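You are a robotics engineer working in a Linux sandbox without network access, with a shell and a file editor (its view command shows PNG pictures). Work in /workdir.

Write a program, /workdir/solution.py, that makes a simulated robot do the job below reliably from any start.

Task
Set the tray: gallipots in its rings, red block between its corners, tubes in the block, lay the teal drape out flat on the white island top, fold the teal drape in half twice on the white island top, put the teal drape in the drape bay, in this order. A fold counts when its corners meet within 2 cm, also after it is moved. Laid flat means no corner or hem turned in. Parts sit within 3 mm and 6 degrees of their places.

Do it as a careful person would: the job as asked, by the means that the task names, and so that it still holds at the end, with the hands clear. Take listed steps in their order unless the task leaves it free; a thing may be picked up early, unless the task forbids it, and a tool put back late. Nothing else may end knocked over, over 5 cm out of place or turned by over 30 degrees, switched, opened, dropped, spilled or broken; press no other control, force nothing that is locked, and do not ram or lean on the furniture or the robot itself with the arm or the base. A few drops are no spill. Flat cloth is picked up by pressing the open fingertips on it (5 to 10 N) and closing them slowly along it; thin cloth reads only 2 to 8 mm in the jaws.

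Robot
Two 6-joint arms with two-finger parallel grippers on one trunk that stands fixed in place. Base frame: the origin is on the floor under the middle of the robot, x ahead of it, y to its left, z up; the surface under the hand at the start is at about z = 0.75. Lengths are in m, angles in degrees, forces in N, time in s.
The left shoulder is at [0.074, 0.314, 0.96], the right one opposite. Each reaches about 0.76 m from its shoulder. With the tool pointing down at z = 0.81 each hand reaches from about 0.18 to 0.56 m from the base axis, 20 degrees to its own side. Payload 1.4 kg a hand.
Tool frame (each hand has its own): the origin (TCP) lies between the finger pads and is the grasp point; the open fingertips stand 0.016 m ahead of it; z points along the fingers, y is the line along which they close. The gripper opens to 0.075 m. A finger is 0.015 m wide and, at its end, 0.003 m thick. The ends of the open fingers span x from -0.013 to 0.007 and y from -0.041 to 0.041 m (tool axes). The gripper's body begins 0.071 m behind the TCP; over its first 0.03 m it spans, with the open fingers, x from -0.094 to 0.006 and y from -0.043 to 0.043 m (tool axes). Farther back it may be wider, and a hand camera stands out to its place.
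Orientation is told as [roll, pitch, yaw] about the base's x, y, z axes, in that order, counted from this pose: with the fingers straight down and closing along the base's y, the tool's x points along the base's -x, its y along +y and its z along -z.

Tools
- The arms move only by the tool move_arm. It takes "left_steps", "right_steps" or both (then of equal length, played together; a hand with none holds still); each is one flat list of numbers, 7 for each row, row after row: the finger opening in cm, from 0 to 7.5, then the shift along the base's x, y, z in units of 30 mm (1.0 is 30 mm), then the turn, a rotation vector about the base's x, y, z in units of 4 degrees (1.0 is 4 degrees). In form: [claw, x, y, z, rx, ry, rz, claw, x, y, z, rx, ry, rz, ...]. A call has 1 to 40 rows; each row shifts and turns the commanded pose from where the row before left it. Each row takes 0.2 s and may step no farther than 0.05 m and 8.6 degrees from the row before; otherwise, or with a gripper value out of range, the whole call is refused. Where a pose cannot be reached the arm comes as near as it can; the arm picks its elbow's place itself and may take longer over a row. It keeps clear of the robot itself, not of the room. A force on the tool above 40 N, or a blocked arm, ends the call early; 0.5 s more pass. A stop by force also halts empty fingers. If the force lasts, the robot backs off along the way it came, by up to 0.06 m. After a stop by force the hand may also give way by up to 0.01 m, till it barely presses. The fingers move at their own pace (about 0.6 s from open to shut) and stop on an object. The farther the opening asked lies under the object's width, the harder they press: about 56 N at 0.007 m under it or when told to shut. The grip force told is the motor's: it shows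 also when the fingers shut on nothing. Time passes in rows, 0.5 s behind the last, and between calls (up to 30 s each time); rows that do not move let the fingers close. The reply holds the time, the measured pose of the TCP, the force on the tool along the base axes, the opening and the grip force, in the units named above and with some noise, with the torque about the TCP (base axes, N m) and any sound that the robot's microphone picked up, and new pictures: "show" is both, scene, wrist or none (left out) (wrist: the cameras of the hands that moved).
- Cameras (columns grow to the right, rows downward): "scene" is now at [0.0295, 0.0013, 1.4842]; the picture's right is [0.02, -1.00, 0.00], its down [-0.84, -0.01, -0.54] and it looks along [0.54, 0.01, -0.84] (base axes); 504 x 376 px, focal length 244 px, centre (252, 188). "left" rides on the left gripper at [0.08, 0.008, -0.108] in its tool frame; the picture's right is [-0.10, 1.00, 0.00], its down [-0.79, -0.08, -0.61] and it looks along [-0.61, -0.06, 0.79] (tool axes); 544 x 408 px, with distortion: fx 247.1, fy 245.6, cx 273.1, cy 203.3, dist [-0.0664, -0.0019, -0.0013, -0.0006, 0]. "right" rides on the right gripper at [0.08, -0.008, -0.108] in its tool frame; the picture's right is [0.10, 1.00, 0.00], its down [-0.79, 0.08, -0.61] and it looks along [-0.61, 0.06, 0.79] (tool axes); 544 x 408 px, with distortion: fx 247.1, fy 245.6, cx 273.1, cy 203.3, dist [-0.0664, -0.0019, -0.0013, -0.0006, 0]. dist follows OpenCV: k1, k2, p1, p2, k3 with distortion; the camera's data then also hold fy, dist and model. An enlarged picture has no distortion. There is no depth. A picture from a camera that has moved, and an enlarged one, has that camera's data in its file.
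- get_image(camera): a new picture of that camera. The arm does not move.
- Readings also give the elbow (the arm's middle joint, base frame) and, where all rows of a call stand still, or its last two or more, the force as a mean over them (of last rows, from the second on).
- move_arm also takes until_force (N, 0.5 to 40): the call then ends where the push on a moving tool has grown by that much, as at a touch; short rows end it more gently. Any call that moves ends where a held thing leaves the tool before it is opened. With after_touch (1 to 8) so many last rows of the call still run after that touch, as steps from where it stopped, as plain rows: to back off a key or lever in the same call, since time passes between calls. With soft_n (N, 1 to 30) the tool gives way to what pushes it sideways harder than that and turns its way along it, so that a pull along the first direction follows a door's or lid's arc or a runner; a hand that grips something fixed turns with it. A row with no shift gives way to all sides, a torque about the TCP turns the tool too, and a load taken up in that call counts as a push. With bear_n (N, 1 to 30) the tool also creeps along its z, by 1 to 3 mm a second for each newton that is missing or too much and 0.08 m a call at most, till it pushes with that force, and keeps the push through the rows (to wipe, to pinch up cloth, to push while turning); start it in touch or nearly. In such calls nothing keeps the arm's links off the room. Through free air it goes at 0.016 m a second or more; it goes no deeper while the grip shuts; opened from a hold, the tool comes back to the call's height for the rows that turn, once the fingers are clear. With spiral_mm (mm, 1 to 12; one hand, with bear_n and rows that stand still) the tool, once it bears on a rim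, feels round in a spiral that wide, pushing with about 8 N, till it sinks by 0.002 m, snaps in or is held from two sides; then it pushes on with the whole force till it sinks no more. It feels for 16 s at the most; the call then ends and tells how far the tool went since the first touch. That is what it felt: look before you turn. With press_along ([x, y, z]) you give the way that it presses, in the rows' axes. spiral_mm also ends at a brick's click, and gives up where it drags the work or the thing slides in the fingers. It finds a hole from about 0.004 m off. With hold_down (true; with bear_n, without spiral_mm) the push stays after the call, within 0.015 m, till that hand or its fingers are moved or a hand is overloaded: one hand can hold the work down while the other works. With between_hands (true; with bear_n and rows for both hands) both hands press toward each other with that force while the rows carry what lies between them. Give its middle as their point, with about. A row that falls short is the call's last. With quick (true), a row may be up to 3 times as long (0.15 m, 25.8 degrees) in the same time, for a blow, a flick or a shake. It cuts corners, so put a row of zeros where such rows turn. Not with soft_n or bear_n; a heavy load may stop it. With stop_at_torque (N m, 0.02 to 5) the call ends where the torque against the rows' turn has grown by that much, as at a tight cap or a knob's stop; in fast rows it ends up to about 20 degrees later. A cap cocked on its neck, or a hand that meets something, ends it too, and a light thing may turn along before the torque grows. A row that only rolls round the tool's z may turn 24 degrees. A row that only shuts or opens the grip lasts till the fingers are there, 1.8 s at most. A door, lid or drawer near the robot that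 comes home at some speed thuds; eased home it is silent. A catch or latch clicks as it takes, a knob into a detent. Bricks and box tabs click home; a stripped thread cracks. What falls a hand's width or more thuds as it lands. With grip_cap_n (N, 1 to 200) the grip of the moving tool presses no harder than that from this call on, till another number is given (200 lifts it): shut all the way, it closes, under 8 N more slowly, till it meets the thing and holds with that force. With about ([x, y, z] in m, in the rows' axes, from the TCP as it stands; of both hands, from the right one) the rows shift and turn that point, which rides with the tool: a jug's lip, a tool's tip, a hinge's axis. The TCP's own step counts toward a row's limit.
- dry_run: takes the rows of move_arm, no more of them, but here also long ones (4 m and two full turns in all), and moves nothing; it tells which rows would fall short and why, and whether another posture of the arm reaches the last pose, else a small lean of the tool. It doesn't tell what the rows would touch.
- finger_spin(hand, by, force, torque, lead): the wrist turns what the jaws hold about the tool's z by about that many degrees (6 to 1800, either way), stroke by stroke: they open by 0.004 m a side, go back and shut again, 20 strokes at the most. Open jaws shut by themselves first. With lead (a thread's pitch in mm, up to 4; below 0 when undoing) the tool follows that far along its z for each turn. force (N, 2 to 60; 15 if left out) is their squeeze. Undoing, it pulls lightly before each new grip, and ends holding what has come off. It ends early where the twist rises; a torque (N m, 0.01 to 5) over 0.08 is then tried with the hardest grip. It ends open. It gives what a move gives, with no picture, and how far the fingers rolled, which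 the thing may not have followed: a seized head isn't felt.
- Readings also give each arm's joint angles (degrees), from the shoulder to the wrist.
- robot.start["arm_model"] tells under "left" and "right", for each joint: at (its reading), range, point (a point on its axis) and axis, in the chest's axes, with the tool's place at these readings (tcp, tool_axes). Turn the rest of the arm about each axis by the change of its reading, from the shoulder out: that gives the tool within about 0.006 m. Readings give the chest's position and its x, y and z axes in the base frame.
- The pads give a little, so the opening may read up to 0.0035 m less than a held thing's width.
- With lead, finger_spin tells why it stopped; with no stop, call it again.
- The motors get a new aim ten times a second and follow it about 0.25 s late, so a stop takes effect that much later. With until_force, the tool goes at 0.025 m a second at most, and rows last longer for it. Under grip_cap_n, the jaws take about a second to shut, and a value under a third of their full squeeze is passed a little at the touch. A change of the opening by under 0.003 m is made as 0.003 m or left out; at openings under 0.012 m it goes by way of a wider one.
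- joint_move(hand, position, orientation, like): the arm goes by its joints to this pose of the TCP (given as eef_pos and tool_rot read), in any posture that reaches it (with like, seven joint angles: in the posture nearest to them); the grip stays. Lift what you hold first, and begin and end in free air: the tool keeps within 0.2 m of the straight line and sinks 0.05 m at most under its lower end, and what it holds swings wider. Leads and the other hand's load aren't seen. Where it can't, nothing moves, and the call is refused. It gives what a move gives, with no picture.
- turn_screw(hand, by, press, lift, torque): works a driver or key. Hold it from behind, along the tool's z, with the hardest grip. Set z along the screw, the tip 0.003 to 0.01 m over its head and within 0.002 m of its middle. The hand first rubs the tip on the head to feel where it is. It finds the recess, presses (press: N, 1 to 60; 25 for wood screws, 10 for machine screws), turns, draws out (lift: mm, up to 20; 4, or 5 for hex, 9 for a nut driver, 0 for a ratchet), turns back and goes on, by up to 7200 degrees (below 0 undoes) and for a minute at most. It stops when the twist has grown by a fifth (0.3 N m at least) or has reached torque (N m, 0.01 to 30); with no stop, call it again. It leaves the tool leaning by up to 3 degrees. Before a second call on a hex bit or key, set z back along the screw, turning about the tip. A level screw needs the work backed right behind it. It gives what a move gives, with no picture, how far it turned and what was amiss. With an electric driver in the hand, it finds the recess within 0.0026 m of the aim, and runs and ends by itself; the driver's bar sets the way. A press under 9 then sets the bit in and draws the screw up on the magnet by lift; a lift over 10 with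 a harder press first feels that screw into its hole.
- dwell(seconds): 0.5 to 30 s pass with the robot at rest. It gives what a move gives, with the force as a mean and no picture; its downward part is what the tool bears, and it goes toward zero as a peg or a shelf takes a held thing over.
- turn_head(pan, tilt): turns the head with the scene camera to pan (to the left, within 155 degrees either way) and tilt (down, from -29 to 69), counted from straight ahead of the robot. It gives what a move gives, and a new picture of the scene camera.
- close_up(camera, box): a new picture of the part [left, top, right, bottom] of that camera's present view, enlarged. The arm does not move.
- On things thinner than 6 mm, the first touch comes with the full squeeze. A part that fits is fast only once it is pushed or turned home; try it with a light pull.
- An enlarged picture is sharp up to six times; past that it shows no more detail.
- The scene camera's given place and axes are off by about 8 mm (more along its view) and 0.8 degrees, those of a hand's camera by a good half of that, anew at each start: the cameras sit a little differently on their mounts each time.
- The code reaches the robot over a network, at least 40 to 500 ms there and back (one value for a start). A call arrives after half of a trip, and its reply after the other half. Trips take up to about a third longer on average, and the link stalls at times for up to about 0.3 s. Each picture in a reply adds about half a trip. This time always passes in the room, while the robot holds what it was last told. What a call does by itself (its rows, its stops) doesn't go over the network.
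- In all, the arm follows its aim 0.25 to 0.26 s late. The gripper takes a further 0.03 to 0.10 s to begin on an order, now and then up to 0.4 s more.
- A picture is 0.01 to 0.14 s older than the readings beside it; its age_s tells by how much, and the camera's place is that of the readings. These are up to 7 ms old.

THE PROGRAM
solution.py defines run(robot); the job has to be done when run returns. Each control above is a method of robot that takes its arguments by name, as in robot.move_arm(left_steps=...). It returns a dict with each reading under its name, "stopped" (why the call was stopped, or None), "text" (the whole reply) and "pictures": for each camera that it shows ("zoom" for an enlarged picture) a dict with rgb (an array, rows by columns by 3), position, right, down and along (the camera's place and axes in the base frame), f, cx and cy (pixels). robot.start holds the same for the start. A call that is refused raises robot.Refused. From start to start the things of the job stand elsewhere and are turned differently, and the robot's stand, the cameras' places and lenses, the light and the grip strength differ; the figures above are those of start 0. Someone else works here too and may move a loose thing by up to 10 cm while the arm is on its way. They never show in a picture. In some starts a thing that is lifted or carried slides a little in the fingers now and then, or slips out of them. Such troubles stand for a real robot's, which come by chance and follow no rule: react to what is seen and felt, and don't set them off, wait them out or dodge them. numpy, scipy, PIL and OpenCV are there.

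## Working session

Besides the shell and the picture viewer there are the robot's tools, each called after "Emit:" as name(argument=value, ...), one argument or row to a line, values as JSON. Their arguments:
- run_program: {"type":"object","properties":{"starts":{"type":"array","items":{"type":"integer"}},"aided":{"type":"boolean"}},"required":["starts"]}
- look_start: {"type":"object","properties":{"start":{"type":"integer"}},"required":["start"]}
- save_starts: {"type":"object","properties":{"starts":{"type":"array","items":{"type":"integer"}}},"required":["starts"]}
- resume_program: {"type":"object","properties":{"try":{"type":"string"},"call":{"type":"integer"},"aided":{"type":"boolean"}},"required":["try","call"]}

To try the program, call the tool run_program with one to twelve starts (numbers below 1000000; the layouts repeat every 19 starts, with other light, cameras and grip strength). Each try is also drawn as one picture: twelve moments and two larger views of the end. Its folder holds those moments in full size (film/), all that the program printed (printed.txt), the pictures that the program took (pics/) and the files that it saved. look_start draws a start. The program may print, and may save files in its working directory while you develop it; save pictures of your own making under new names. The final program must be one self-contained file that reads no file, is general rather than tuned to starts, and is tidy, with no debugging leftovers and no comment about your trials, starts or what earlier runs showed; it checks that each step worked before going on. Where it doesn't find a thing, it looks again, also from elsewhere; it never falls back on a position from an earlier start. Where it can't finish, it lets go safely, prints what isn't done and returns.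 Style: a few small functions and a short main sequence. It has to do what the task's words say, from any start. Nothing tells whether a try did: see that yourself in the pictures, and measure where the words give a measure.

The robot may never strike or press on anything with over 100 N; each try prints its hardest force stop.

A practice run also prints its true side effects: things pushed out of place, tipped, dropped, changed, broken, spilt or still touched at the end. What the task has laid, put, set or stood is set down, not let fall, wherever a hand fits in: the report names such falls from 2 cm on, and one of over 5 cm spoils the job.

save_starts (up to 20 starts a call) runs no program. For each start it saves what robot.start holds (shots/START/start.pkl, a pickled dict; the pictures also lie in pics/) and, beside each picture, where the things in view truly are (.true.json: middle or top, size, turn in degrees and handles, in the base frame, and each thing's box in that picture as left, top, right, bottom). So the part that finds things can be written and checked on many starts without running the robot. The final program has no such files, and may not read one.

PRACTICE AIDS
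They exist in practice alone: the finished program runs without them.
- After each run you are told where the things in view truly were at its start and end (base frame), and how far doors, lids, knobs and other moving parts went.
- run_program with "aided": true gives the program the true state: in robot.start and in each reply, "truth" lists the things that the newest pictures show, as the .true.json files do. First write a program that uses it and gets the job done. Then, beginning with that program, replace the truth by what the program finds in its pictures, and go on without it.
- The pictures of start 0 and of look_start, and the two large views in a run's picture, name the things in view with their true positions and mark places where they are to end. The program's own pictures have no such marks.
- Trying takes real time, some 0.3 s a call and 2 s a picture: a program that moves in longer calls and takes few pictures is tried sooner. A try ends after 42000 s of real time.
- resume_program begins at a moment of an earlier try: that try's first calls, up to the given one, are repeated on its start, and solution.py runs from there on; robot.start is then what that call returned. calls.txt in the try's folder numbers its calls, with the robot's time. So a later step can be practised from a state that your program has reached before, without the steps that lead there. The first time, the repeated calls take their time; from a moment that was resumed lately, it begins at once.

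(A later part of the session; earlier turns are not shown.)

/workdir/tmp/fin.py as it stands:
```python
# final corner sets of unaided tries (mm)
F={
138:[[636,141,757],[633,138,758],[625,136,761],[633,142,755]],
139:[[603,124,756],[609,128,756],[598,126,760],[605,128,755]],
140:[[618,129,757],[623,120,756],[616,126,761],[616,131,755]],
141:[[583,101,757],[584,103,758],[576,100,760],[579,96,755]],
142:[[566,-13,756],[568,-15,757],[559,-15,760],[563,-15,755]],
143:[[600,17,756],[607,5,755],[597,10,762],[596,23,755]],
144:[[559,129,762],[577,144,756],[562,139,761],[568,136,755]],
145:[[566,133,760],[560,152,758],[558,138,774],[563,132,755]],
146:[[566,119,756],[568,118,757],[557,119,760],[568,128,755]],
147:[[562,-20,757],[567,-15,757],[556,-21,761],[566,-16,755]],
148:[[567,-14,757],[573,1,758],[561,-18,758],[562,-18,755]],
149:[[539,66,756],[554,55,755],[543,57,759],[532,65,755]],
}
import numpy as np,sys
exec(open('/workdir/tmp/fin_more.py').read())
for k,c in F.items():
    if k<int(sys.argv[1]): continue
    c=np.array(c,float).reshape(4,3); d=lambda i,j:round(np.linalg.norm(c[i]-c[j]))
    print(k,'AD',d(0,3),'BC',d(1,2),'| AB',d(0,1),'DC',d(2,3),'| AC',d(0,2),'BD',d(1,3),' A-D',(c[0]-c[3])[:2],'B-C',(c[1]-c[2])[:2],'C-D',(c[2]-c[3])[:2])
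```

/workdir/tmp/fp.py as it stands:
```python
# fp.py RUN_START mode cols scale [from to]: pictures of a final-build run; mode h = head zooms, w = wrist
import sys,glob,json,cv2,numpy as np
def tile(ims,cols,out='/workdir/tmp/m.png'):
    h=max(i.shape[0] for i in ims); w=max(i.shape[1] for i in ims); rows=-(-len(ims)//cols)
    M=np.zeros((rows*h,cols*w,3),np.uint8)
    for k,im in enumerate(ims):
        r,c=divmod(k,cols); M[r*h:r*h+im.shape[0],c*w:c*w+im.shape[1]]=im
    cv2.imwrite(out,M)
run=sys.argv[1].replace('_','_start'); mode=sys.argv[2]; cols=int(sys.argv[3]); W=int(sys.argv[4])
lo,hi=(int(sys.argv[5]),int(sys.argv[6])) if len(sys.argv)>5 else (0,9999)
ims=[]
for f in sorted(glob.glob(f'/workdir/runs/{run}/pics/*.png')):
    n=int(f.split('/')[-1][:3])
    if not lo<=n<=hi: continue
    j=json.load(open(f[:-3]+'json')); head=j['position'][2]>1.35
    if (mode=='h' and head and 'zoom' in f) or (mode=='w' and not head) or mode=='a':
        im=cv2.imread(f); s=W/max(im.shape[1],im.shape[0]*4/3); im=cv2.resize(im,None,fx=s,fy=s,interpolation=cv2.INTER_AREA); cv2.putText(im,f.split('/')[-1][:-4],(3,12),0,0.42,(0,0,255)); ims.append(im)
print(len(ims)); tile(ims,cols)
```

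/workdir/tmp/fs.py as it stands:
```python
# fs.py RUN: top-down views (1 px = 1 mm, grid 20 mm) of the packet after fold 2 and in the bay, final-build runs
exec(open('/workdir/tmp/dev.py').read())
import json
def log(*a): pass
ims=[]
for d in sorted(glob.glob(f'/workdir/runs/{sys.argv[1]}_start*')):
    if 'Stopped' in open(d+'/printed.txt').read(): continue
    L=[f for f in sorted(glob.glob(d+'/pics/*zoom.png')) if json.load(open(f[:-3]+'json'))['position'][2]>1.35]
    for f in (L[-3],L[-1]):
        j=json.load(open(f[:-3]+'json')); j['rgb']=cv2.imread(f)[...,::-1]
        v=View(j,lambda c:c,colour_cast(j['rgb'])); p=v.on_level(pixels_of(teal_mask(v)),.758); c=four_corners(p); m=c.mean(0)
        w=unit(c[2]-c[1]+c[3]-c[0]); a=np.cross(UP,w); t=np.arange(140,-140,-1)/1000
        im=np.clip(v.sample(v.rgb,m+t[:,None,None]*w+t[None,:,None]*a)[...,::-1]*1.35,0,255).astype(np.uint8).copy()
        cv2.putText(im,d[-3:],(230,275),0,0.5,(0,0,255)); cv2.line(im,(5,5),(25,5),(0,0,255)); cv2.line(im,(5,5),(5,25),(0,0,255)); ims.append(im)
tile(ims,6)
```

Emit:
run_program(
  starts=[268,269,270,271,272,273,274,275,276,277,278,279],
)

```text
start 268: the program ran to its end; ended at 694 s after 415 calls; force stops 0; side effects: none; picture: runs/175_start268/film.png
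truly, at the start (base frame, m): steel gallipot middle [0.286, 0.352, 0.765], turned -104.0 degrees; steel gallipot middle [0.37, 0.327, 0.765], turned -84.0 degrees; red tube block middle [0.484, 0.326, 0.764], turned -111.0 degrees; flushing tube middle [0.573, 0.314, 0.794], turned -62.0 degrees; flushing tube middle [0.612, 0.335, 0.794], turned -62.0 degrees; teal drape middle [0.353, -0.274, 0.756], its own corners [[0.236, -0.142, 0.751], [0.249, -0.494, 0.751], [0.446, -0.39, 0.751], [0.435, -0.053, 0.751]], 48% lying open; white island top top [0.475, -0.215, 0.75], turned -90.0 degrees; drape bay top [0.486, 0.13, 0.754], turned -90.0 degrees; transfer tray middle [0.428, 0.13, 0.76], turned -90.0 degrees; island labels drawer middle [0.36, 0.065, 0.617], slid to 0.0 (shut 0.0, open 0.361)
truly, at the end (base frame, m): steel gallipot middle [0.299, 0.218, 0.769], turned -117.0 degrees; steel gallipot middle [0.3, 0.149, 0.769], turned -89.0 degrees; red tube block middle [0.3, 0.056, 0.768], turned -90.0 degrees; flushing tube middle [0.301, 0.041, 0.799], turned -115.0 degrees; flushing tube middle [0.3, 0.072, 0.799], turned -117.0 degrees; teal drape middle [0.48, 0.135, 0.76], its own corners [[0.566, 0.033, 0.756], [0.566, 0.032, 0.758], [0.556, 0.034, 0.761], [0.558, 0.032, 0.755]], 25% lying open; white island top top [0.475, -0.215, 0.75], turned -90.0 degrees; drape bay top [0.486, 0.13, 0.754], turned -90.0 degrees; island denuding drawer middle [0.36, -0.545, 0.617], slid to 0.0 (shut 0.0, open 0.361)
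truly, parts that move: island labels drawer slides from 0 (shut) to 361 (open) mm: 0 at the start, 0 to 0 on the way, 0 at the end; island denuding drawer slides from 0 (shut) to 361 (open) mm: 0 at the start, 0 to 0 on the way, 0 at the end; yellow carry incubator lid turns from 0 (shut) to 95 (open) degrees: -0 at the start, -0 to -0 on the way, -0 at the end; island tissue drawer slides from 0 (shut) to 361 (open) mm: 0 at the start, 0 to 0 on the way, 0 at the end; island blocks drawer slides from 0 (shut) to 361 (open) mm: 0 at the start, 0 to 0 on the way, 0 at the end; island fourth cable flap turns from 0 (shut) to 95 (open) degrees: -0 at the start, -0 to -0 on the way, -0 at the end; island third cable flap turns from 0 (shut) to 95 (open) degrees: -0 at the start, -0 to -0 on the way, -0 at the end

start 269: the program ran to its end; ended at 719 s after 441 calls; force stops 0; side effects: none; picture: runs/175_start269/film.png
truly, at the start (base frame, m): steel gallipot middle [0.314, 0.423, 0.765], turned 122.0 degrees; steel gallipot middle [0.399, 0.449, 0.765], turned -63.0 degrees; red tube block middle [0.531, 0.421, 0.764], turned -99.0 degrees; flushing tube middle [0.629, 0.447, 0.794], turned -86.0 degrees; flushing tube middle [0.673, 0.45, 0.794], turned -86.0 degrees; teal drape middle [0.429, -0.178, 0.756], its own corners [[0.363, -0.015, 0.751], [0.259, -0.352, 0.751], [0.479, -0.318, 0.751], [0.58, 0.004, 0.751]], 47% lying open; white island top top [0.525, -0.115, 0.75], turned -90.0 degrees; drape bay top [0.536, 0.23, 0.754], turned -90.0 degrees; transfer tray middle [0.478, 0.23, 0.76], turned -90.0 degrees; island labels drawer middle [0.41, 0.165, 0.617], slid to 0.0 (shut 0.0, open 0.361)
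truly, at the end (base frame, m): steel gallipot middle [0.349, 0.248, 0.769], turned 94.0 degrees; steel gallipot middle [0.35, 0.319, 0.769], turned -88.0 degrees; red tube block middle [0.35, 0.156, 0.768], turned -90.0 degrees; flushing tube middle [0.35, 0.14, 0.799], turned -152.0 degrees; flushing tube middle [0.35, 0.171, 0.799], turned -149.0 degrees; teal drape middle [0.515, 0.251, 0.761], its own corners [[0.593, 0.147, 0.761], [0.602, 0.165, 0.758], [0.59, 0.153, 0.761], [0.593, 0.136, 0.755]], 25% lying open; white island top top [0.525, -0.115, 0.75], turned -90.0 degrees; drape bay top [0.536, 0.23, 0.754], turned -90.0 degrees; yellow carry incubator lid middle [0.379, -0.855, 0.913], turned to -0.0 degrees (shut 0.0, open 95.0); island denuding drawer middle [0.41, -0.445, 0.617], slid to 0.0 (shut 0.0, open 0.361); yellow carry incubator middle [0.39, -0.855, 0.838], turned 90.0 degrees; yellow carry incubator power switch middle [0.522, -0.793, 0.807], turned to -11.0 degrees (shut -11.0, open 11.0); transfer tray middle [0.478, 0.23, 0.76], turned -90.0 degrees; yellow carry incubator latch middle [0.497, -0.855, 0.933], turned to 0.0 degrees (shut 0.0, open 90.0)
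truly, parts that move: island labels drawer slides from 0 (shut) to 361 (open) mm: 0 at the start, 0 to 0 on the way, 0 at the end; island denuding drawer slides from 0 (shut) to 361 (open) mm: 0 at the start, 0 to 0 on the way, 0 at the end; yellow carry incubator lid turns from 0 (shut) to 95 (open) degrees: -0 at the start, -0 to -0 on the way, -0 at the end; island tissue drawer slides from 0 (shut) to 361 (open) mm: 0 at the start, 0 to 0 on the way, 0 at the end; yellow carry incubator latch turns from 0 (shut) to 90 (open) degrees: 0 at the start, 0 to 0 on the way, 0 at the end; island blocks drawer slides from 0 (shut) to 361 (open) mm: 0 at the start, 0 to 0 on the way, 0 at the end; yellow carry incubator power switch turns from -11 (shut) to 11 (open) degrees: -11 at the start, -11 to -11 on the way, -11 at the end; island fourth cable flap turns from 0 (shut) to 95 (open) degrees: -0 at the start, -0 to -0 on the way, -0 at the end
Stopped because the drape does not lie within its bay. Not done: put the drape in its bay.

start 270: the program ran to its end; ended at 652 s after 405 calls; force stops 0; side effects: none; picture: runs/175_start270/film.png
truly, at the start (base frame, m): steel gallipot middle [0.306, 0.308, 0.765], turned -158.0 degrees; steel gallipot middle [0.438, 0.328, 0.765], turned -105.0 degrees; red tube block middle [0.497, 0.331, 0.764], turned -91.0 degrees; flushing tube middle [0.553, 0.345, 0.794], turned -90.0 degrees; flushing tube middle [0.597, 0.345, 0.794], turned -90.0 degrees; teal drape middle [0.443, -0.259, 0.756], its own corners [[0.305, -0.148, 0.751], [0.378, -0.493, 0.751], [0.554, -0.357, 0.751], [0.486, -0.026, 0.751]], 47% lying open; white island top top [0.525, -0.215, 0.75], turned -90.0 degrees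; drape bay top [0.536, 0.13, 0.754], turned -90.0 degrees; transfer tray middle [0.478, 0.13, 0.76], turned -90.0 degrees; island labels drawer middle [0.41, 0.065, 0.617], slid to 0.0 (shut 0.0, open 0.361); white tube stand middle [0.575, 0.345, 0.763], turned -90.0 degrees
truly, at the end (base frame, m): steel gallipot middle [0.349, 0.148, 0.77], turned -161.0 degrees; steel gallipot middle [0.35, 0.218, 0.769], turned -108.0 degrees; red tube block middle [0.35, 0.055, 0.768], turned -89.0 degrees; flushing tube middle [0.35, 0.038, 0.799], turned -146.0 degrees; flushing tube middle [0.349, 0.071, 0.799], turned -145.0 degrees; teal drape middle [0.533, 0.138, 0.762], its own corners [[0.617, 0.041, 0.756], [0.619, 0.034, 0.758], [0.611, 0.032, 0.759], [0.608, 0.037, 0.755]], 23% lying open; white island top top [0.525, -0.215, 0.75], turned -90.0 degrees; drape bay top [0.536, 0.13, 0.754], turned -90.0 degrees; island denuding drawer middle [0.41, -0.545, 0.617], slid to 0.0 (shut 0.0, open 0.361)
truly, parts that move: island labels drawer slides from 0 (shut) to 361 (open) mm: 0 at the start, 0 to 0 on the way, 0 at the end; island denuding drawer slides from 0 (shut) to 361 (open) mm: 0 at the start, 0 to 0 on the way, 0 at the end; island tissue drawer slides from 0 (shut) to 361 (open) mm: 0 at the start, 0 to 0 on the way, 0 at the end; island blocks drawer slides from 0 (shut) to 361 (open) mm: 0 at the start, 0 to 0 on the way, 0 at the end; island fourth cable flap turns from 0 (shut) to 95 (open) degrees: -0 at the start, -0 to -0 on the way, -0 at the end; island third cable flap turns from 0 (shut) to 95 (open) degrees: -0 at the start, -0 to -0 on the way, -0 at the end

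start 271: the program ran to its end; ended at 651 s after 414 calls; force stops 0; side effects: none; picture: runs/175_start271/film.png
truly, at the start (base frame, m): steel gallipot middle [0.297, 0.436, 0.765], turned -108.0 degrees; steel gallipot middle [0.391, 0.409, 0.765], turned -100.0 degrees; red tube block middle [0.505, 0.425, 0.764], turned -90.0 degrees; flushing tube middle [0.578, 0.427, 0.794], turned -68.0 degrees; flushing tube middle [0.619, 0.443, 0.794], turned -68.0 degrees; teal drape middle [0.461, -0.187, 0.756], its own corners [[0.399, -0.021, 0.751], [0.286, -0.355, 0.751], [0.508, -0.327, 0.751], [0.617, -0.009, 0.751]], 48% lying open; white island top top [0.525, -0.115, 0.75], turned -90.0 degrees; drape bay top [0.536, 0.23, 0.754], turned -90.0 degrees; transfer tray middle [0.478, 0.23, 0.76], turned -90.0 degrees; island labels drawer middle [0.41, 0.165, 0.617], slid to 0.0 (shut 0.0, open 0.361); white tube stand middle [0.599, 0.435, 0.763], turned -68.0 degrees
truly, at the end (base frame, m): steel gallipot middle [0.35, 0.319, 0.769], turned -138.0 degrees; steel gallipot middle [0.349, 0.248, 0.769], turned -118.0 degrees; red tube block middle [0.35, 0.155, 0.768], turned -91.0 degrees; flushing tube middle [0.349, 0.14, 0.799], turned -129.0 degrees; flushing tube middle [0.349, 0.171, 0.799], turned -129.0 degrees; teal drape middle [0.528, 0.235, 0.762], its own corners [[0.604, 0.125, 0.757], [0.615, 0.14, 0.758], [0.601, 0.137, 0.76], [0.6, 0.127, 0.755]], 25% lying open; white island top top [0.525, -0.115, 0.75], turned -90.0 degrees; drape bay top [0.536, 0.23, 0.754], turned -90.0 degrees; yellow carry incubator lid middle [0.379, -0.855, 0.913], turned to -0.0 degrees (shut 0.0, open 95.0); island denuding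 drawer middle [0.41, -0.445, 0.617], slid to 0.0 (shut 0.0, open 0.361); yellow carry incubator middle [0.39, -0.855, 0.838], turned 90.0 degrees
truly, parts that move: island labels drawer slides from 0 (shut) to 361 (open) mm: 0 at the start, 0 to 0 on the way, 0 at the end; island denuding drawer slides from 0 (shut) to 361 (open) mm: 0 at the start, 0 to 0 on the way, 0 at the end; yellow carry incubator lid turns from 0 (shut) to 95 (open) degrees: -0 at the start, -0 to -0 on the way, -0 at the end; island tissue drawer slides from 0 (shut) to 361 (open) mm: 0 at the start, 0 to 0 on the way, 0 at the end; island fourth cable flap turns from 0 (shut) to 95 (open) degrees: -0 at the start, -0 to -0 on the way, -0 at the end; island blocks drawer slides from 0 (shut) to 361 (open) mm: 0 at the start, 0 to 0 on the way, 0 at the end; island third cable flap turns from 0 (shut) to 95 (open) degrees: -0 at the start, -0 to -0 on the way, -0 at the end

start 272: the program ran to its end; ended at 204 s after 149 calls; force stops 0; side effects: none; picture: runs/175_start272/film.png
truly, at the start (base frame, m): steel gallipot middle [0.335, 0.45, 0.765], turned -66.0 degrees; steel gallipot middle [0.407, 0.444, 0.765], turned -100.0 degrees; red tube block middle [0.478, 0.443, 0.764], turned -91.0 degrees; flushing tube middle [0.542, 0.437, 0.794], turned -93.0 degrees; flushing tube middle [0.586, 0.435, 0.794], turned -93.0 degrees; teal drape middle [0.432, -0.176, 0.756], its own corners [[0.348, -0.021, 0.751], [0.283, -0.368, 0.751], [0.497, -0.309, 0.751], [0.562, 0.022, 0.751]], 48% lying open; white island top top [0.525, -0.115, 0.75], turned -90.0 degrees; drape bay top [0.536, 0.23, 0.754], turned -90.0 degrees; transfer tray middle [0.478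, 0.23, 0.76], turned -90.0 degrees; island labels drawer middle [0.41, 0.165, 0.617], slid to 0.0 (shut 0.0, open 0.361); white tube stand middle [0.564, 0.436, 0.763], turned -93.0 degrees
truly, at the end (base frame, m): steel gallipot middle [0.369, 0.246, 0.775], turned -104.0 degrees; steel gallipot middle [0.407, 0.444, 0.765], turned -100.0 degrees; red tube block middle [0.478, 0.443, 0.764], turned -91.0 degrees; flushing tube middle [0.542, 0.437, 0.794], turned -93.0 degrees; flushing tube middle [0.586, 0.435, 0.794], turned -93.0 degrees; teal drape middle [0.432, -0.176, 0.756], its own corners [[0.348, -0.021, 0.751], [0.283, -0.368, 0.751], [0.497, -0.309, 0.751], [0.562, 0.022, 0.751]], 48% lying open; white island top top [0.525, -0.115, 0.75], turned -90.0 degrees; drape bay top [0.536, 0.23, 0.754], turned -90.0 degrees; yellow carry incubator lid middle [0.379, -0.855, 0.913], turned to -0.0 degrees (shut 0.0, open 95.0); island denuding drawer middle [0.41, -0.445, 0.617], slid to 0.0 (shut 0.0, open 0.361); yellow carry incubator middle [0.39, -0.855, 0.838], turned 90.0 degrees; white tube stand middle [0.564, 0.436, 0.763], turned -93.0 degrees
truly, parts that move: island labels drawer slides from 0 (shut) to 361 (open) mm: 0 at the start, 0 to 0 on the way, 0 at the end; yellow carry incubator lid turns from 0 (shut) to 95 (open) degrees: -0 at the start, -0 to -0 on the way, -0 at the end; island denuding drawer slides from 0 (shut) to 361 (open) mm: 0 at the start, 0 to 0 on the way, 0 at the end; island tissue drawer slides from 0 (shut) to 361 (open) mm: 0 at the start, 0 to 0 on the way, 0 at the end
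Stopped because the gallipot does not go into its place. Not done: set the tray, lay the drape out flat, fold the drape in half, turn it for the second fold, fold it in half again, put the drape in its bay.

start 273: the program ran to its end; ended at 717 s after 437 calls; force stops 0; side effects: none; picture: runs/175_start273/film.png
truly, at the start (base frame, m): steel gallipot middle [0.292, 0.447, 0.765], turned -98.0 degrees; steel gallipot middle [0.354, 0.402, 0.765], turned -90.0 degrees; red tube block middle [0.469, 0.431, 0.764], turned -92.0 degrees; flushing tube middle [0.595, 0.449, 0.794], turned -102.0 degrees; flushing tube middle [0.638, 0.44, 0.794], turned -102.0 degrees; teal drape middle [0.428, -0.198, 0.756], its own corners [[0.322, -0.057, 0.751], [0.308, -0.41, 0.751], [0.512, -0.32, 0.751], [0.527, 0.017, 0.751]], 47% lying open; white island top top [0.525, -0.115, 0.75], turned -90.0 degrees; drape bay top [0.536, 0.23, 0.754], turned -90.0 degrees; transfer tray middle [0.478, 0.23, 0.76], turned -90.0 degrees; island labels drawer middle [0.41, 0.165, 0.617], slid to 0.0 (shut 0.0, open 0.361)
truly, at the end (base frame, m): steel gallipot middle [0.35, 0.318, 0.77], turned -132.0 degrees; steel gallipot middle [0.349, 0.248, 0.769], turned -107.0 degrees; red tube block middle [0.349, 0.155, 0.768], turned -90.0 degrees; flushing tube middle [0.35, 0.14, 0.799], turned -169.0 degrees; flushing tube middle [0.349, 0.171, 0.799], turned -165.0 degrees; teal drape middle [0.53, 0.241, 0.76], its own corners [[0.611, 0.137, 0.757], [0.612, 0.135, 0.758], [0.606, 0.14, 0.761], [0.61, 0.14, 0.755]], 25% lying open; white island top top [0.525, -0.115, 0.75], turned -90.0 degrees; drape bay top [0.536, 0.23, 0.754], turned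 -90.0 degrees; yellow carry incubator lid middle [0.379, -0.855, 0.913], turned to -0.0 degrees (shut 0.0, open 95.0); island denuding drawer middle [0.41, -0.445, 0.617], slid to 0.0 (shut 0.0, open 0.361); yellow carry incubator middle [0.39, -0.855, 0.838], turned 90.0 degrees; yellow carry incubator power switch middle [0.522, -0.793, 0.807], turned to -11.0 degrees (shut -11.0, open 11.0); yellow carry incubator latch middle [0.497, -0.855, 0.933], turned to 0.0 degrees (shut 0.0, open 90.0)
truly, parts that move: island labels drawer slides from 0 (shut) to 361 (open) mm: 0 at the start, 0 to 0 on the way, 0 at the end; island denuding drawer slides from 0 (shut) to 361 (open) mm: 0 at the start, 0 to 0 on the way, 0 at the end; yellow carry incubator lid turns from 0 (shut) to 95 (open) degrees: -0 at the start, -0 to -0 on the way, -0 at the end; island tissue drawer slides from 0 (shut) to 361 (open) mm: 0 at the start, 0 to 0 on the way, 0 at the end; island blocks drawer slides from 0 (shut) to 361 (open) mm: 0 at the start, 0 to 0 on the way, 0 at the end; island fourth cable flap turns from 0 (shut) to 95 (open) degrees: -0 at the start, -0 to -0 on the way, -0 at the end; island third cable flap turns from 0 (shut) to 95 (open) degrees: -0 at the start, -0 to -0 on the way, -0 at the end; yellow carry incubator latch turns from 0 (shut) to 90 (open) degrees: 0 at the start, 0 to 0 on the way, 0 at the end

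start 274: the program ran to its end; ended at 616 s after 421 calls; force stops 0; side effects: none; picture: runs/175_start274/film.png
truly, at the start (base frame, m): steel gallipot middle [0.248, 0.361, 0.765], turned -91.0 degrees; steel gallipot middle [0.371, 0.371, 0.765], turned -70.0 degrees; red tube block middle [0.494, 0.393, 0.764], turned -120.0 degrees; flushing tube middle [0.58, 0.377, 0.794], turned -67.0 degrees; flushing tube middle [0.621, 0.395, 0.794], turned -67.0 degrees; teal drape middle [0.418, -0.247, 0.756], its own corners [[0.322, -0.099, 0.751], [0.283, -0.45, 0.751], [0.492, -0.375, 0.751], [0.533, -0.041, 0.751]], 48% lying open; white island top top [0.475, -0.165, 0.75], turned -90.0 degrees; drape bay top [0.486, 0.18, 0.754], turned -90.0 degrees; transfer tray middle [0.428, 0.18, 0.76], turned -90.0 degrees; island labels drawer middle [0.36, 0.115, 0.617], slid to 0.0 (shut 0.0, open 0.361); white tube stand middle [0.6, 0.386, 0.763], turned -67.0 degrees
truly, at the end (base frame, m): steel gallipot middle [0.299, 0.198, 0.769], turned -107.0 degrees; steel gallipot middle [0.299, 0.268, 0.769], turned -82.0 degrees; red tube block middle [0.3, 0.106, 0.768], turned -90.0 degrees; flushing tube middle [0.3, 0.09, 0.799], turned -128.0 degrees; flushing tube middle [0.3, 0.122, 0.799], turned -125.0 degrees; teal drape middle [0.472, 0.184, 0.762], its own corners [[0.546, 0.078, 0.756], [0.548, 0.079, 0.757], [0.536, 0.077, 0.76], [0.544, 0.076, 0.755]], 25% lying open; white island top top [0.475, -0.165, 0.75], turned -90.0 degrees; drape bay top [0.486, 0.18, 0.754], turned -90.0 degrees; island denuding drawer middle [0.36, -0.495, 0.617], slid to 0.0 (shut 0.0, open 0.361); yellow carry incubator lid middle [0.329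, -0.905, 0.913], turned to -0.0 degrees (shut 0.0, open 95.0); yellow carry incubator middle [0.34, -0.905, 0.838], turned 90.0 degrees
truly, parts that move: island labels drawer slides from 0 (shut) to 361 (open) mm: 0 at the start, 0 to 0 on the way, 0 at the end; island denuding drawer slides from 0 (shut) to 361 (open) mm: 0 at the start, 0 to 0 on the way, 0 at the end; yellow carry incubator lid turns from 0 (shut) to 95 (open) degrees: -0 at the start, -0 to -0 on the way, -0 at the end; island tissue drawer slides from 0 (shut) to 361 (open) mm: 0 at the start, 0 to 0 on the way, 0 at the end; island blocks drawer slides from 0 (shut) to 361 (open) mm: 0 at the start, 0 to 0 on the way, 0 at the end; island fourth cable flap turns from 0 (shut) to 95 (open) degrees: -0 at the start, -0 to -0 on the way, -0 at the end; island third cable flap turns from 0 (shut) to 95 (open) degrees: -0 at the start, -0 to -0 on the way, -0 at the end

start 275: the program ran to its end; ended at 817 s after 426 calls; force stops 0; side effects: none; picture: runs/175_start275/film.png
truly, at the start (base frame, m): steel gallipot middle [0.295, 0.306, 0.765], turned -78.0 degrees; steel gallipot middle [0.361, 0.283, 0.765], turned -91.0 degrees; red tube block middle [0.435, 0.279, 0.764], turned -99.0 degrees; flushing tube middle [0.529, 0.255, 0.794], turned -75.0 degrees; flushing tube middle [0.571, 0.266, 0.794], turned -75.0 degrees; teal drape middle [0.462, -0.344, 0.756], its own corners [[0.314, -0.248, 0.751], [0.423, -0.584, 0.751], [0.583, -0.43, 0.751], [0.482, -0.108, 0.751]], 48% lying open; white island top top [0.475, -0.265, 0.75], turned -90.0 degrees; drape bay top [0.486, 0.08, 0.754], turned -90.0 degrees; transfer tray middle [0.428, 0.08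, 0.76], turned -90.0 degrees; island labels drawer middle [0.36, 0.015, 0.617], slid to 0.0 (shut 0.0, open 0.361); white tube stand middle [0.55, 0.261, 0.763], turned -75.0 degrees
truly, at the end (base frame, m): steel gallipot middle [0.3, 0.168, 0.77], turned -80.0 degrees; steel gallipot middle [0.301, 0.099, 0.769], turned -88.0 degrees; red tube block middle [0.299, 0.005, 0.768], turned -89.0 degrees; flushing tube middle [0.3, -0.01, 0.799], turned -121.0 degrees; flushing tube middle [0.299, 0.021, 0.799], turned -125.0 degrees; teal drape middle [0.483, 0.098, 0.763], its own corners [[0.577, -0.001, 0.76], [0.569, 0.001, 0.761], [0.559, -0.003, 0.764], [0.574, 0.004, 0.755]], 24% lying open; white island top top [0.475, -0.265, 0.75], turned -90.0 degrees; drape bay top [0.486, 0.08, 0.754], turned -90.0 degrees; island denuding drawer middle [0.36, -0.595, 0.617], slid to 0.0 (shut 0.0, open 0.361)
truly, parts that move: island labels drawer slides from 0 (shut) to 361 (open) mm: 0 at the start, 0 to 0 on the way, 0 at the end; island denuding drawer slides from 0 (shut) to 361 (open) mm: 0 at the start, 0 to 0 on the way, 0 at the end; island tissue drawer slides from 0 (shut) to 361 (open) mm: 0 at the start, 0 to 0 on the way, 0 at the end; island third cable flap turns from 0 (shut) to 95 (open) degrees: -0 at the start, -0 to -0 on the way, -0 at the end; island blocks drawer slides from 0 (shut) to 361 (open) mm: 0 at the start, 0 to 0 on the way, 0 at the end; island fourth cable flap turns from 0 (shut) to 95 (open) degrees: -0 at the start, -0 to -0 on the way, -0 at the end

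start 276: the program ran to its end; ended at 752 s after 405 calls; force stops 0; side effects: none; picture: runs/175_start276/film.png
truly, at the start (base frame, m): steel gallipot middle [0.323, 0.312, 0.765], turned 144.0 degrees; steel gallipot middle [0.421, 0.3, 0.765], turned -82.0 degrees; red tube block middle [0.497, 0.337, 0.764], turned -100.0 degrees; flushing tube middle [0.571, 0.342, 0.794], turned -99.0 degrees; flushing tube middle [0.615, 0.335, 0.794], turned -99.0 degrees; teal drape middle [0.485, -0.261, 0.756], its own corners [[0.338, -0.164, 0.751], [0.444, -0.501, 0.751], [0.605, -0.347, 0.751], [0.507, -0.026, 0.751]], 47% lying open; white island top top [0.525, -0.215, 0.75], turned -90.0 degrees; drape bay top [0.536, 0.13, 0.754], turned -90.0 degrees; transfer tray middle [0.478, 0.13, 0.76], turned -90.0 degrees; island labels drawer middle [0.41, 0.065, 0.617], slid to 0.0 (shut 0.0, open 0.361); white tube stand middle [0.593, 0.339, 0.763], turned -99.0 degrees
truly, at the end (base frame, m): steel gallipot middle [0.351, 0.218, 0.769], turned 133.0 degrees; steel gallipot middle [0.35, 0.148, 0.77], turned -106.0 degrees; red tube block middle [0.35, 0.055, 0.768], turned -92.0 degrees; flushing tube middle [0.35, 0.039, 0.799], turned -150.0 degrees; flushing tube middle [0.35, 0.071, 0.799], turned -152.0 degrees; teal drape middle [0.53, 0.136, 0.76], its own corners [[0.606, 0.032, 0.757], [0.609, 0.029, 0.759], [0.599, 0.031, 0.761], [0.608, 0.033, 0.755]], 25% lying open; white island top top [0.525, -0.215, 0.75], turned -90.0 degrees; drape bay top [0.536, 0.13, 0.754], turned -90.0 degrees; island denuding drawer middle [0.41, -0.545, 0.617], slid to 0.0 (shut 0.0, open 0.361)
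truly, parts that move: island labels drawer slides from 0 (shut) to 361 (open) mm: 0 at the start, 0 to 0 on the way, 0 at the end; island denuding drawer slides from 0 (shut) to 361 (open) mm: 0 at the start, 0 to 0 on the way, 0 at the end; island tissue drawer slides from 0 (shut) to 361 (open) mm: 0 at the start, 0 to 0 on the way, 0 at the end; island blocks drawer slides from 0 (shut) to 361 (open) mm: 0 at the start, 0 to 0 on the way, 0 at the end; island third cable flap turns from 0 (shut) to 95 (open) degrees: -0 at the start, -0 to -0 on the way, -0 at the end; island fourth cable flap turns from 0 (shut) to 95 (open) degrees: -0 at the start, -0 to -0 on the way, -0 at the end

start 277: the program ran to its end; ended at 644 s after 410 calls; force stops 0; side effects: none; picture: runs/175_start277/film.png
truly, at the start (base frame, m): steel gallipot middle [0.26, 0.421, 0.765], turned 161.0 degrees; steel gallipot middle [0.35, 0.411, 0.765], turned -94.0 degrees; red tube block middle [0.465, 0.419, 0.764], turned 109.0 degrees; flushing tube middle [0.581, 0.422, 0.794], turned -111.0 degrees; flushing tube middle [0.623, 0.407, 0.794], turned -111.0 degrees; teal drape middle [0.469, -0.171, 0.756], its own corners [[0.376, -0.021, 0.751], [0.332, -0.371, 0.751], [0.543, -0.3, 0.751], [0.587, 0.035, 0.751]], 47% lying open; white island top top [0.475, -0.115, 0.75], turned -90.0 degrees; drape bay top [0.486, 0.23, 0.754], turned -90.0 degrees; transfer tray middle [0.428, 0.23, 0.76], turned -90.0 degrees; island labels drawer middle [0.36, 0.165, 0.617], slid to 0.0 (shut 0.0, open 0.361)
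truly, at the end (base frame, m): steel gallipot middle [0.3, 0.318, 0.77], turned 133.0 degrees; steel gallipot middle [0.3, 0.248, 0.769], turned -114.0 degrees; red tube block middle [0.299, 0.156, 0.768], turned 90.0 degrees; flushing tube middle [0.299, 0.14, 0.799], turned -171.0 degrees; flushing tube middle [0.298, 0.172, 0.799], turned -169.0 degrees; teal drape middle [0.483, 0.229, 0.761], its own corners [[0.563, 0.128, 0.756], [0.569, 0.122, 0.756], [0.558, 0.126, 0.761], [0.568, 0.136, 0.755]], 25% lying open; white island top top [0.475, -0.115, 0.75], turned -90.0 degrees; drape bay top [0.486, 0.23, 0.754], turned -90.0 degrees; yellow carry incubator lid middle [0.329, -0.855, 0.913], turned to -0.0 degrees (shut 0.0, open 95.0); island denuding drawer middle [0.36, -0.445, 0.617], slid to 0.0 (shut 0.0, open 0.361); yellow carry incubator middle [0.34, -0.855, 0.838], turned 90.0 degrees; yellow carry incubator power switch middle [0.472, -0.793, 0.807], turned to -11.0 degrees (shut -11.0, open 11.0); yellow carry incubator latch middle [0.447, -0.855, 0.933], turned to 0.0 degrees (shut 0.0, open 90.0); transfer tray middle [0.428, 0.23, 0.76], turned -90.0 degrees
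truly, parts that move: island labels drawer slides from 0 (shut) to 361 (open) mm: 0 at the start, 0 to 0 on the way, 0 at the end; island denuding drawer slides from 0 (shut) to 361 (open) mm: 0 at the start, 0 to 0 on the way, 0 at the end; yellow carry incubator lid turns from 0 (shut) to 95 (open) degrees: -0 at the start, -0 to -0 on the way, -0 at the end; yellow carry incubator latch turns from 0 (shut) to 90 (open) degrees: 0 at the start, 0 to 0 on the way, 0 at the end; island tissue drawer slides from 0 (shut) to 361 (open) mm: 0 at the start, 0 to 0 on the way, 0 at the end; island fourth cable flap turns from 0 (shut) to 95 (open) degrees: -0 at the start, -0 to -0 on the way, -0 at the end; yellow carry incubator power switch turns from -11 (shut) to 11 (open) degrees: -11 at the start, -11 to -11 on the way, -11 at the end; island blocks drawer slides from 0 (shut) to 361 (open) mm: 0 at the start, 0 to 0 on the way, 0 at the end

start 278: the program ran to its end; ended at 682 s after 420 calls; force stops 0; side effects: none; picture: runs/175_start278/film.png
truly, at the start (base frame, m): steel gallipot middle [0.283, 0.428, 0.765], turned 62.0 degrees; steel gallipot middle [0.395, 0.436, 0.765], turned -93.0 degrees; red tube block middle [0.462, 0.448, 0.764], turned -90.0 degrees; flushing tube middle [0.583, 0.406, 0.794], turned -89.0 degrees; flushing tube middle [0.627, 0.407, 0.794], turned -89.0 degrees; teal drape middle [0.436, -0.18, 0.756], its own corners [[0.328, -0.041, 0.751], [0.319, -0.394, 0.751], [0.522, -0.301, 0.751], [0.532, 0.036, 0.751]], 48% lying open; white island top top [0.475, -0.115, 0.75], turned -90.0 degrees; drape bay top [0.486, 0.23, 0.754], turned -90.0 degrees; transfer tray middle [0.428, 0.23,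 0.76], turned -90.0 degrees; island labels drawer middle [0.36, 0.165, 0.617], slid to 0.0 (shut 0.0, open 0.361)
truly, at the end (base frame, m): steel gallipot middle [0.3, 0.247, 0.769], turned 30.0 degrees; steel gallipot middle [0.301, 0.318, 0.769], turned -115.0 degrees; red tube block middle [0.3, 0.156, 0.768], turned -91.0 degrees; flushing tube middle [0.3, 0.14, 0.799], turned -151.0 degrees; flushing tube middle [0.3, 0.172, 0.799], turned -146.0 degrees; teal drape middle [0.478, 0.233, 0.761], its own corners [[0.556, 0.127, 0.758], [0.558, 0.13, 0.758], [0.548, 0.127, 0.76], [0.559, 0.129, 0.755]], 24% lying open; white island top top [0.475, -0.115, 0.75], turned -90.0 degrees; drape bay top [0.486, 0.23, 0.754], turned -90.0 degrees; yellow carry incubator lid middle [0.329, -0.855, 0.913], turned to -0.0 degrees (shut 0.0, open 95.0); yellow carry incubator middle [0.34, -0.855, 0.838], turned 90.0 degrees; island denuding drawer middle [0.36, -0.445, 0.617], slid to 0.0 (shut 0.0, open 0.361); yellow carry incubator power switch middle [0.472, -0.793, 0.807], turned to -11.0 degrees (shut -11.0, open 11.0); transfer tray middle [0.428, 0.23, 0.76], turned -90.0 degrees; yellow carry incubator latch middle [0.447, -0.855, 0.933], turned to 0.0 degrees (shut 0.0, open 90.0)
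truly, parts that move: island labels drawer slides from 0 (shut) to 361 (open) mm: 0 at the start, 0 to 0 on the way, 0 at the end; yellow carry incubator lid turns from 0 (shut) to 95 (open) degrees: -0 at the start, -0 to -0 on the way, -0 at the end; island denuding drawer slides from 0 (shut) to 361 (open) mm: 0 at the start, 0 to 0 on the way, 0 at the end; yellow carry incubator latch turns from 0 (shut) to 90 (open) degrees: 0 at the start, 0 to 0 on the way, 0 at the end; island tissue drawer slides from 0 (shut) to 361 (open) mm: 0 at the start, 0 to 0 on the way, 0 at the end; island fourth cable flap turns from 0 (shut) to 95 (open) degrees: -0 at the start, -0 to -0 on the way, -0 at the end; island blocks drawer slides from 0 (shut) to 361 (open) mm: 0 at the start, 0 to 0 on the way, 0 at the end; island third cable flap turns from 0 (shut) to 95 (open) degrees: -0 at the start, -0 to -0 on the way, -0 at the end

start 279: the program ran to its end; ended at 700 s after 438 calls; force stops 0; side effects: none; picture: runs/175_start279/film.png
truly, at the start (base frame, m): steel gallipot middle [0.247, 0.454, 0.765], turned 100.0 degrees; steel gallipot middle [0.361, 0.408, 0.765], turned -108.0 degrees; red tube block middle [0.432, 0.428, 0.764], turned -86.0 degrees; flushing tube middle [0.516, 0.416, 0.794], turned -62.0 degrees; flushing tube middle [0.555, 0.437, 0.794], turned -62.0 degrees; teal drape middle [0.36, -0.146, 0.756], its own corners [[0.237, -0.018, 0.751], [0.267, -0.37, 0.751], [0.458, -0.257, 0.751], [0.432, 0.08, 0.751]], 47% lying open; white island top top [0.475, -0.115, 0.75], turned -90.0 degrees; drape bay top [0.486, 0.23, 0.754], turned -90.0 degrees; transfer tray middle [0.428, 0.23, 0.76], turned -90.0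 degrees; island labels drawer middle [0.36, 0.165, 0.617], slid to 0.0 (shut 0.0, open 0.361); white tube stand middle [0.535, 0.427, 0.763], turned -62.0 degrees
truly, at the end (base frame, m): steel gallipot middle [0.299, 0.318, 0.769], turned 62.0 degrees; steel gallipot middle [0.3, 0.248, 0.769], turned -127.0 degrees; red tube block middle [0.3, 0.156, 0.768], turned -89.0 degrees; flushing tube middle [0.3, 0.14, 0.799], turned -124.0 degrees; flushing tube middle [0.299, 0.172, 0.799], turned -127.0 degrees; teal drape middle [0.472, 0.226, 0.76], its own corners [[0.542, 0.116, 0.759], [0.552, 0.118, 0.759], [0.54, 0.119, 0.762], [0.543, 0.121, 0.756]], 25% lying open; white island top top [0.475, -0.115, 0.75], turned -90.0 degrees; drape bay top [0.486, 0.23, 0.754], turned -90.0 degrees; yellow carry incubator lid middle [0.329, -0.855, 0.913], turned to -0.0 degrees (shut 0.0, open 95.0); island denuding drawer middle [0.36, -0.445, 0.617], slid to 0.0 (shut 0.0, open 0.361); yellow carry incubator middle [0.34, -0.855, 0.838], turned 90.0 degrees; yellow carry incubator power switch middle [0.472, -0.793, 0.807], turned to -11.0 degrees (shut -11.0, open 11.0); white tube stand middle [0.533, 0.426, 0.763], turned -62.0 degrees; yellow carry incubator latch middle [0.447, -0.855, 0.933], turned to 0.0 degrees (shut 0.0, open 90.0); transfer tray middle [0.428, 0.23, 0.76], turned -90.0 degrees
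truly, parts that move: island labels drawer slides from 0 (shut) to 361 (open) mm: 0 at the start, 0 to 0 on the way, 0 at the end; island denuding drawer slides from 0 (shut) to 361 (open) mm: 0 at the start, 0 to 0 on the way, 0 at the end; yellow carry incubator lid turns from 0 (shut) to 95 (open) degrees: -0 at the start, -0 to -0 on the way, -0 at the end; yellow carry incubator latch turns from 0 (shut) to 90 (open) degrees: 0 at the start, 0 to 0 on the way, 0 at the end; island tissue drawer slides from 0 (shut) to 361 (open) mm: 0 at the start, 0 to 0 on the way, 0 at the end; island blocks drawer slides from 0 (shut) to 361 (open) mm: 0 at the start, 0 to 0 on the way, 0 at the end; island fourth cable flap turns from 0 (shut) to 95 (open) degrees: -0 at the start, -0 to -0 on the way, -0 at the end; island third cable flap turns from 0 (shut) to 95 (open) degrees: -0 at the start, -0 to -0 on the way, -0 at the end
```

```bash
cd /workdir && cat >> tmp/fin_more.py <<'E'
F[268]=[566,33,756,566,32,758,556,34,761,558,32,755]
F[269]=[593,147,761,602,165,758,590,153,761,593,136,755]
F[270]=[617,41,756,619,34,758,611,32,759,608,37,755]
F[271]=[604,125,757,615,140,758,601,137,760,600,127,755]
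F[273]=[611,137,757,612,135,758,606,140,761,610,140,755]
F[274]=[546,78,756,548,79,757,536,77,760,544,76,755]
F[275]=[577,-1,760,569,1,761,559,-3,764,574,4,755]
F[276]=[606,32,757,609,29,759,599,31,761,608,33,755]
F[277]=[563,128,756,569,122,756,558,126,761,568,136,755]
F[278]=[556,127,758,558,130,758,548,127,760,559,129,755]
F[279]=[542,116,759,552,118,759,540,119,762,543,121,756]
E
python3 tmp/fin.py 268; python3 tmp/fs.py 175
```

```text
268 AD 8 BC 11 | AB 2 DC 7 | AC 11 BD 9  A-D [8. 1.] B-C [10. -2.] C-D [-2.  2.]
269 AD 13 BC 17 | AB 20 DC 18 | AC 7 BD 31  A-D [ 0. 11.] B-C [12. 12.] C-D [-3. 17.]
270 AD 10 BC 8 | AB 8 DC 7 | AC 11 BD 12  A-D [9. 4.] B-C [8. 2.] C-D [ 3. -5.]
271 AD 5 BC 14 | AB 19 DC 11 | AC 13 BD 20  A-D [ 4. -2.] B-C [14.  3.] C-D [ 1. 10.]
273 AD 4 BC 8 | AB 2 DC 7 | AC 7 BD 6  A-D [ 1. -3.] B-C [ 6. -5.] C-D [-4.  0.]
274 AD 3 BC 13 | AB 2 DC 9 | AC 11 BD 5  A-D [2. 2.] B-C [12.  2.] C-D [-8.  1.]
275 AD 8 BC 11 | AB 8 DC 19 | AC 19 BD 8  A-D [ 3. -5.] B-C [10.  4.] C-D [-15.  -7.]
276 AD 3 BC 10 | AB 5 DC 11 | AC 8 BD 6  A-D [-2. -1.] B-C [10. -2.] C-D [-9. -2.]
277 AD 9 BC 13 | AB 8 DC 15 | AC 7 BD 14  A-D [-5. -8.] B-C [11. -4.] C-D [-10. -10.]
278 AD 5 BC 11 | AB 4 DC 12 | AC 8 BD 3  A-D [-3. -2.] B-C [10.  3.] C-D [-11.  -2.]
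279 AD 6 BC 12 | AB 10 DC 7 | AC 5 BD 10  A-D [-1. -5.] B-C [12. -1.] C-D [-3. -2.]
```

View /workdir/tmp/m.png

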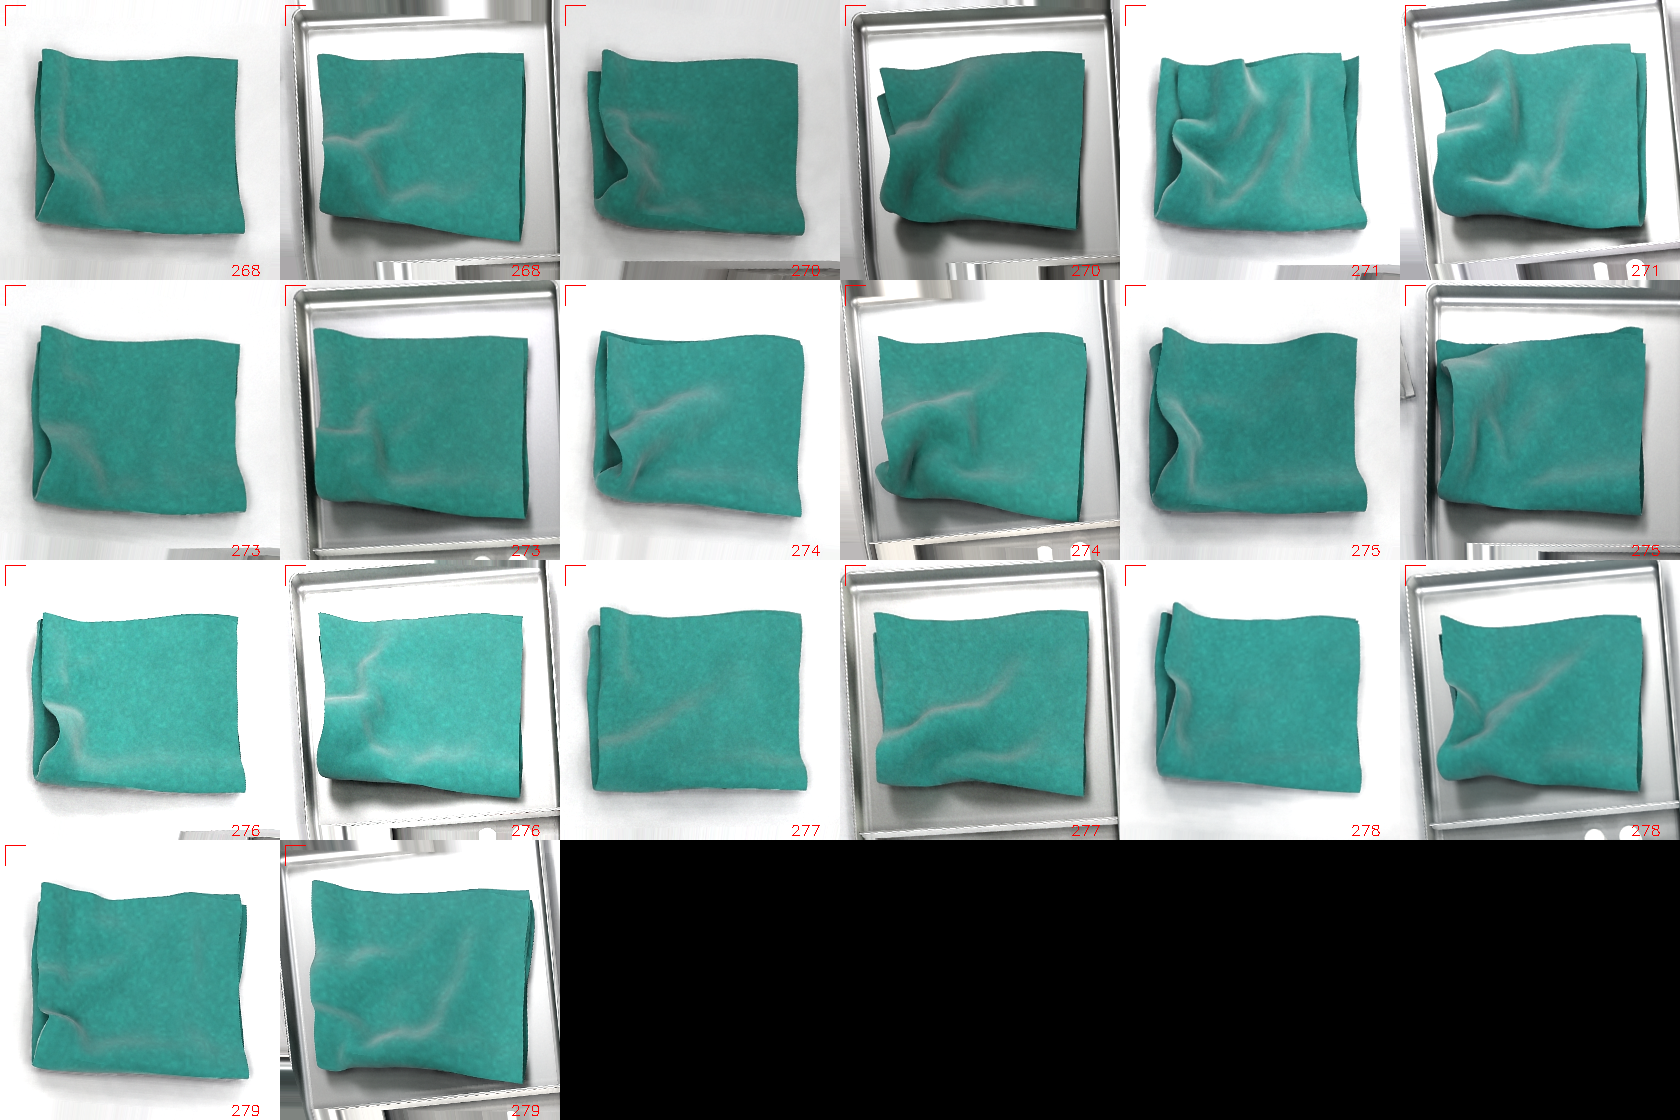

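```bash
cd /workdir && python3 tmp/fp.py 175_272 a 7 270 22 200; cut -c1-110 runs/175_start272/calls.txt | sed -n 22,70p
```

```text
39
22 57.3 s turn_head
23 57.9 s close_up
24 60.8 s move_arm
25 61.1 s close_up
26 63.3 s move_arm
27 63.7 s close_up
28 65.5 s move_arm
29 65.8 s close_up
30 68.2 s move_arm
31 69.8 s move_arm
32 72.7 s move_arm
33 73.1 s close_up
34 73.7 s get_image
35 75.3 s move_arm
36 76.4 s move_arm
37 77.5 s move_arm
38 78.5 s move_arm
39 79.6 s move_arm
40 80.7 s move_arm
41 81.1 s close_up
42 81.6 s get_image
43 83.1 s move_arm
44 84.2 s move_arm
45 85.3 s move_arm
46 86.4 s move_arm
47 88.4 s move_arm
48 89.9 s move_arm
49 90.3 s close_up
50 90.8 s get_image
51 92.5 s move_arm
52 93.6 s move_arm
53 94.7 s move_arm
54 95.8 s move_arm
55 96.9 s move_arm
56 97.2 s close_up
57 97.8 s get_image
58 99.2 s move_arm
59 100.3 s move_arm
60 101.4 s move_arm
61 102.5 s move_arm
62 104.5 s move_arm
63 106.0 s move_arm
64 106.4 s close_up
65 107.0 s get_image
66 108.6 s move_arm
67 109.7 s move_arm
68 110.8 s move_arm
69 111.9 s move_arm
70 112.9 s move_arm
```

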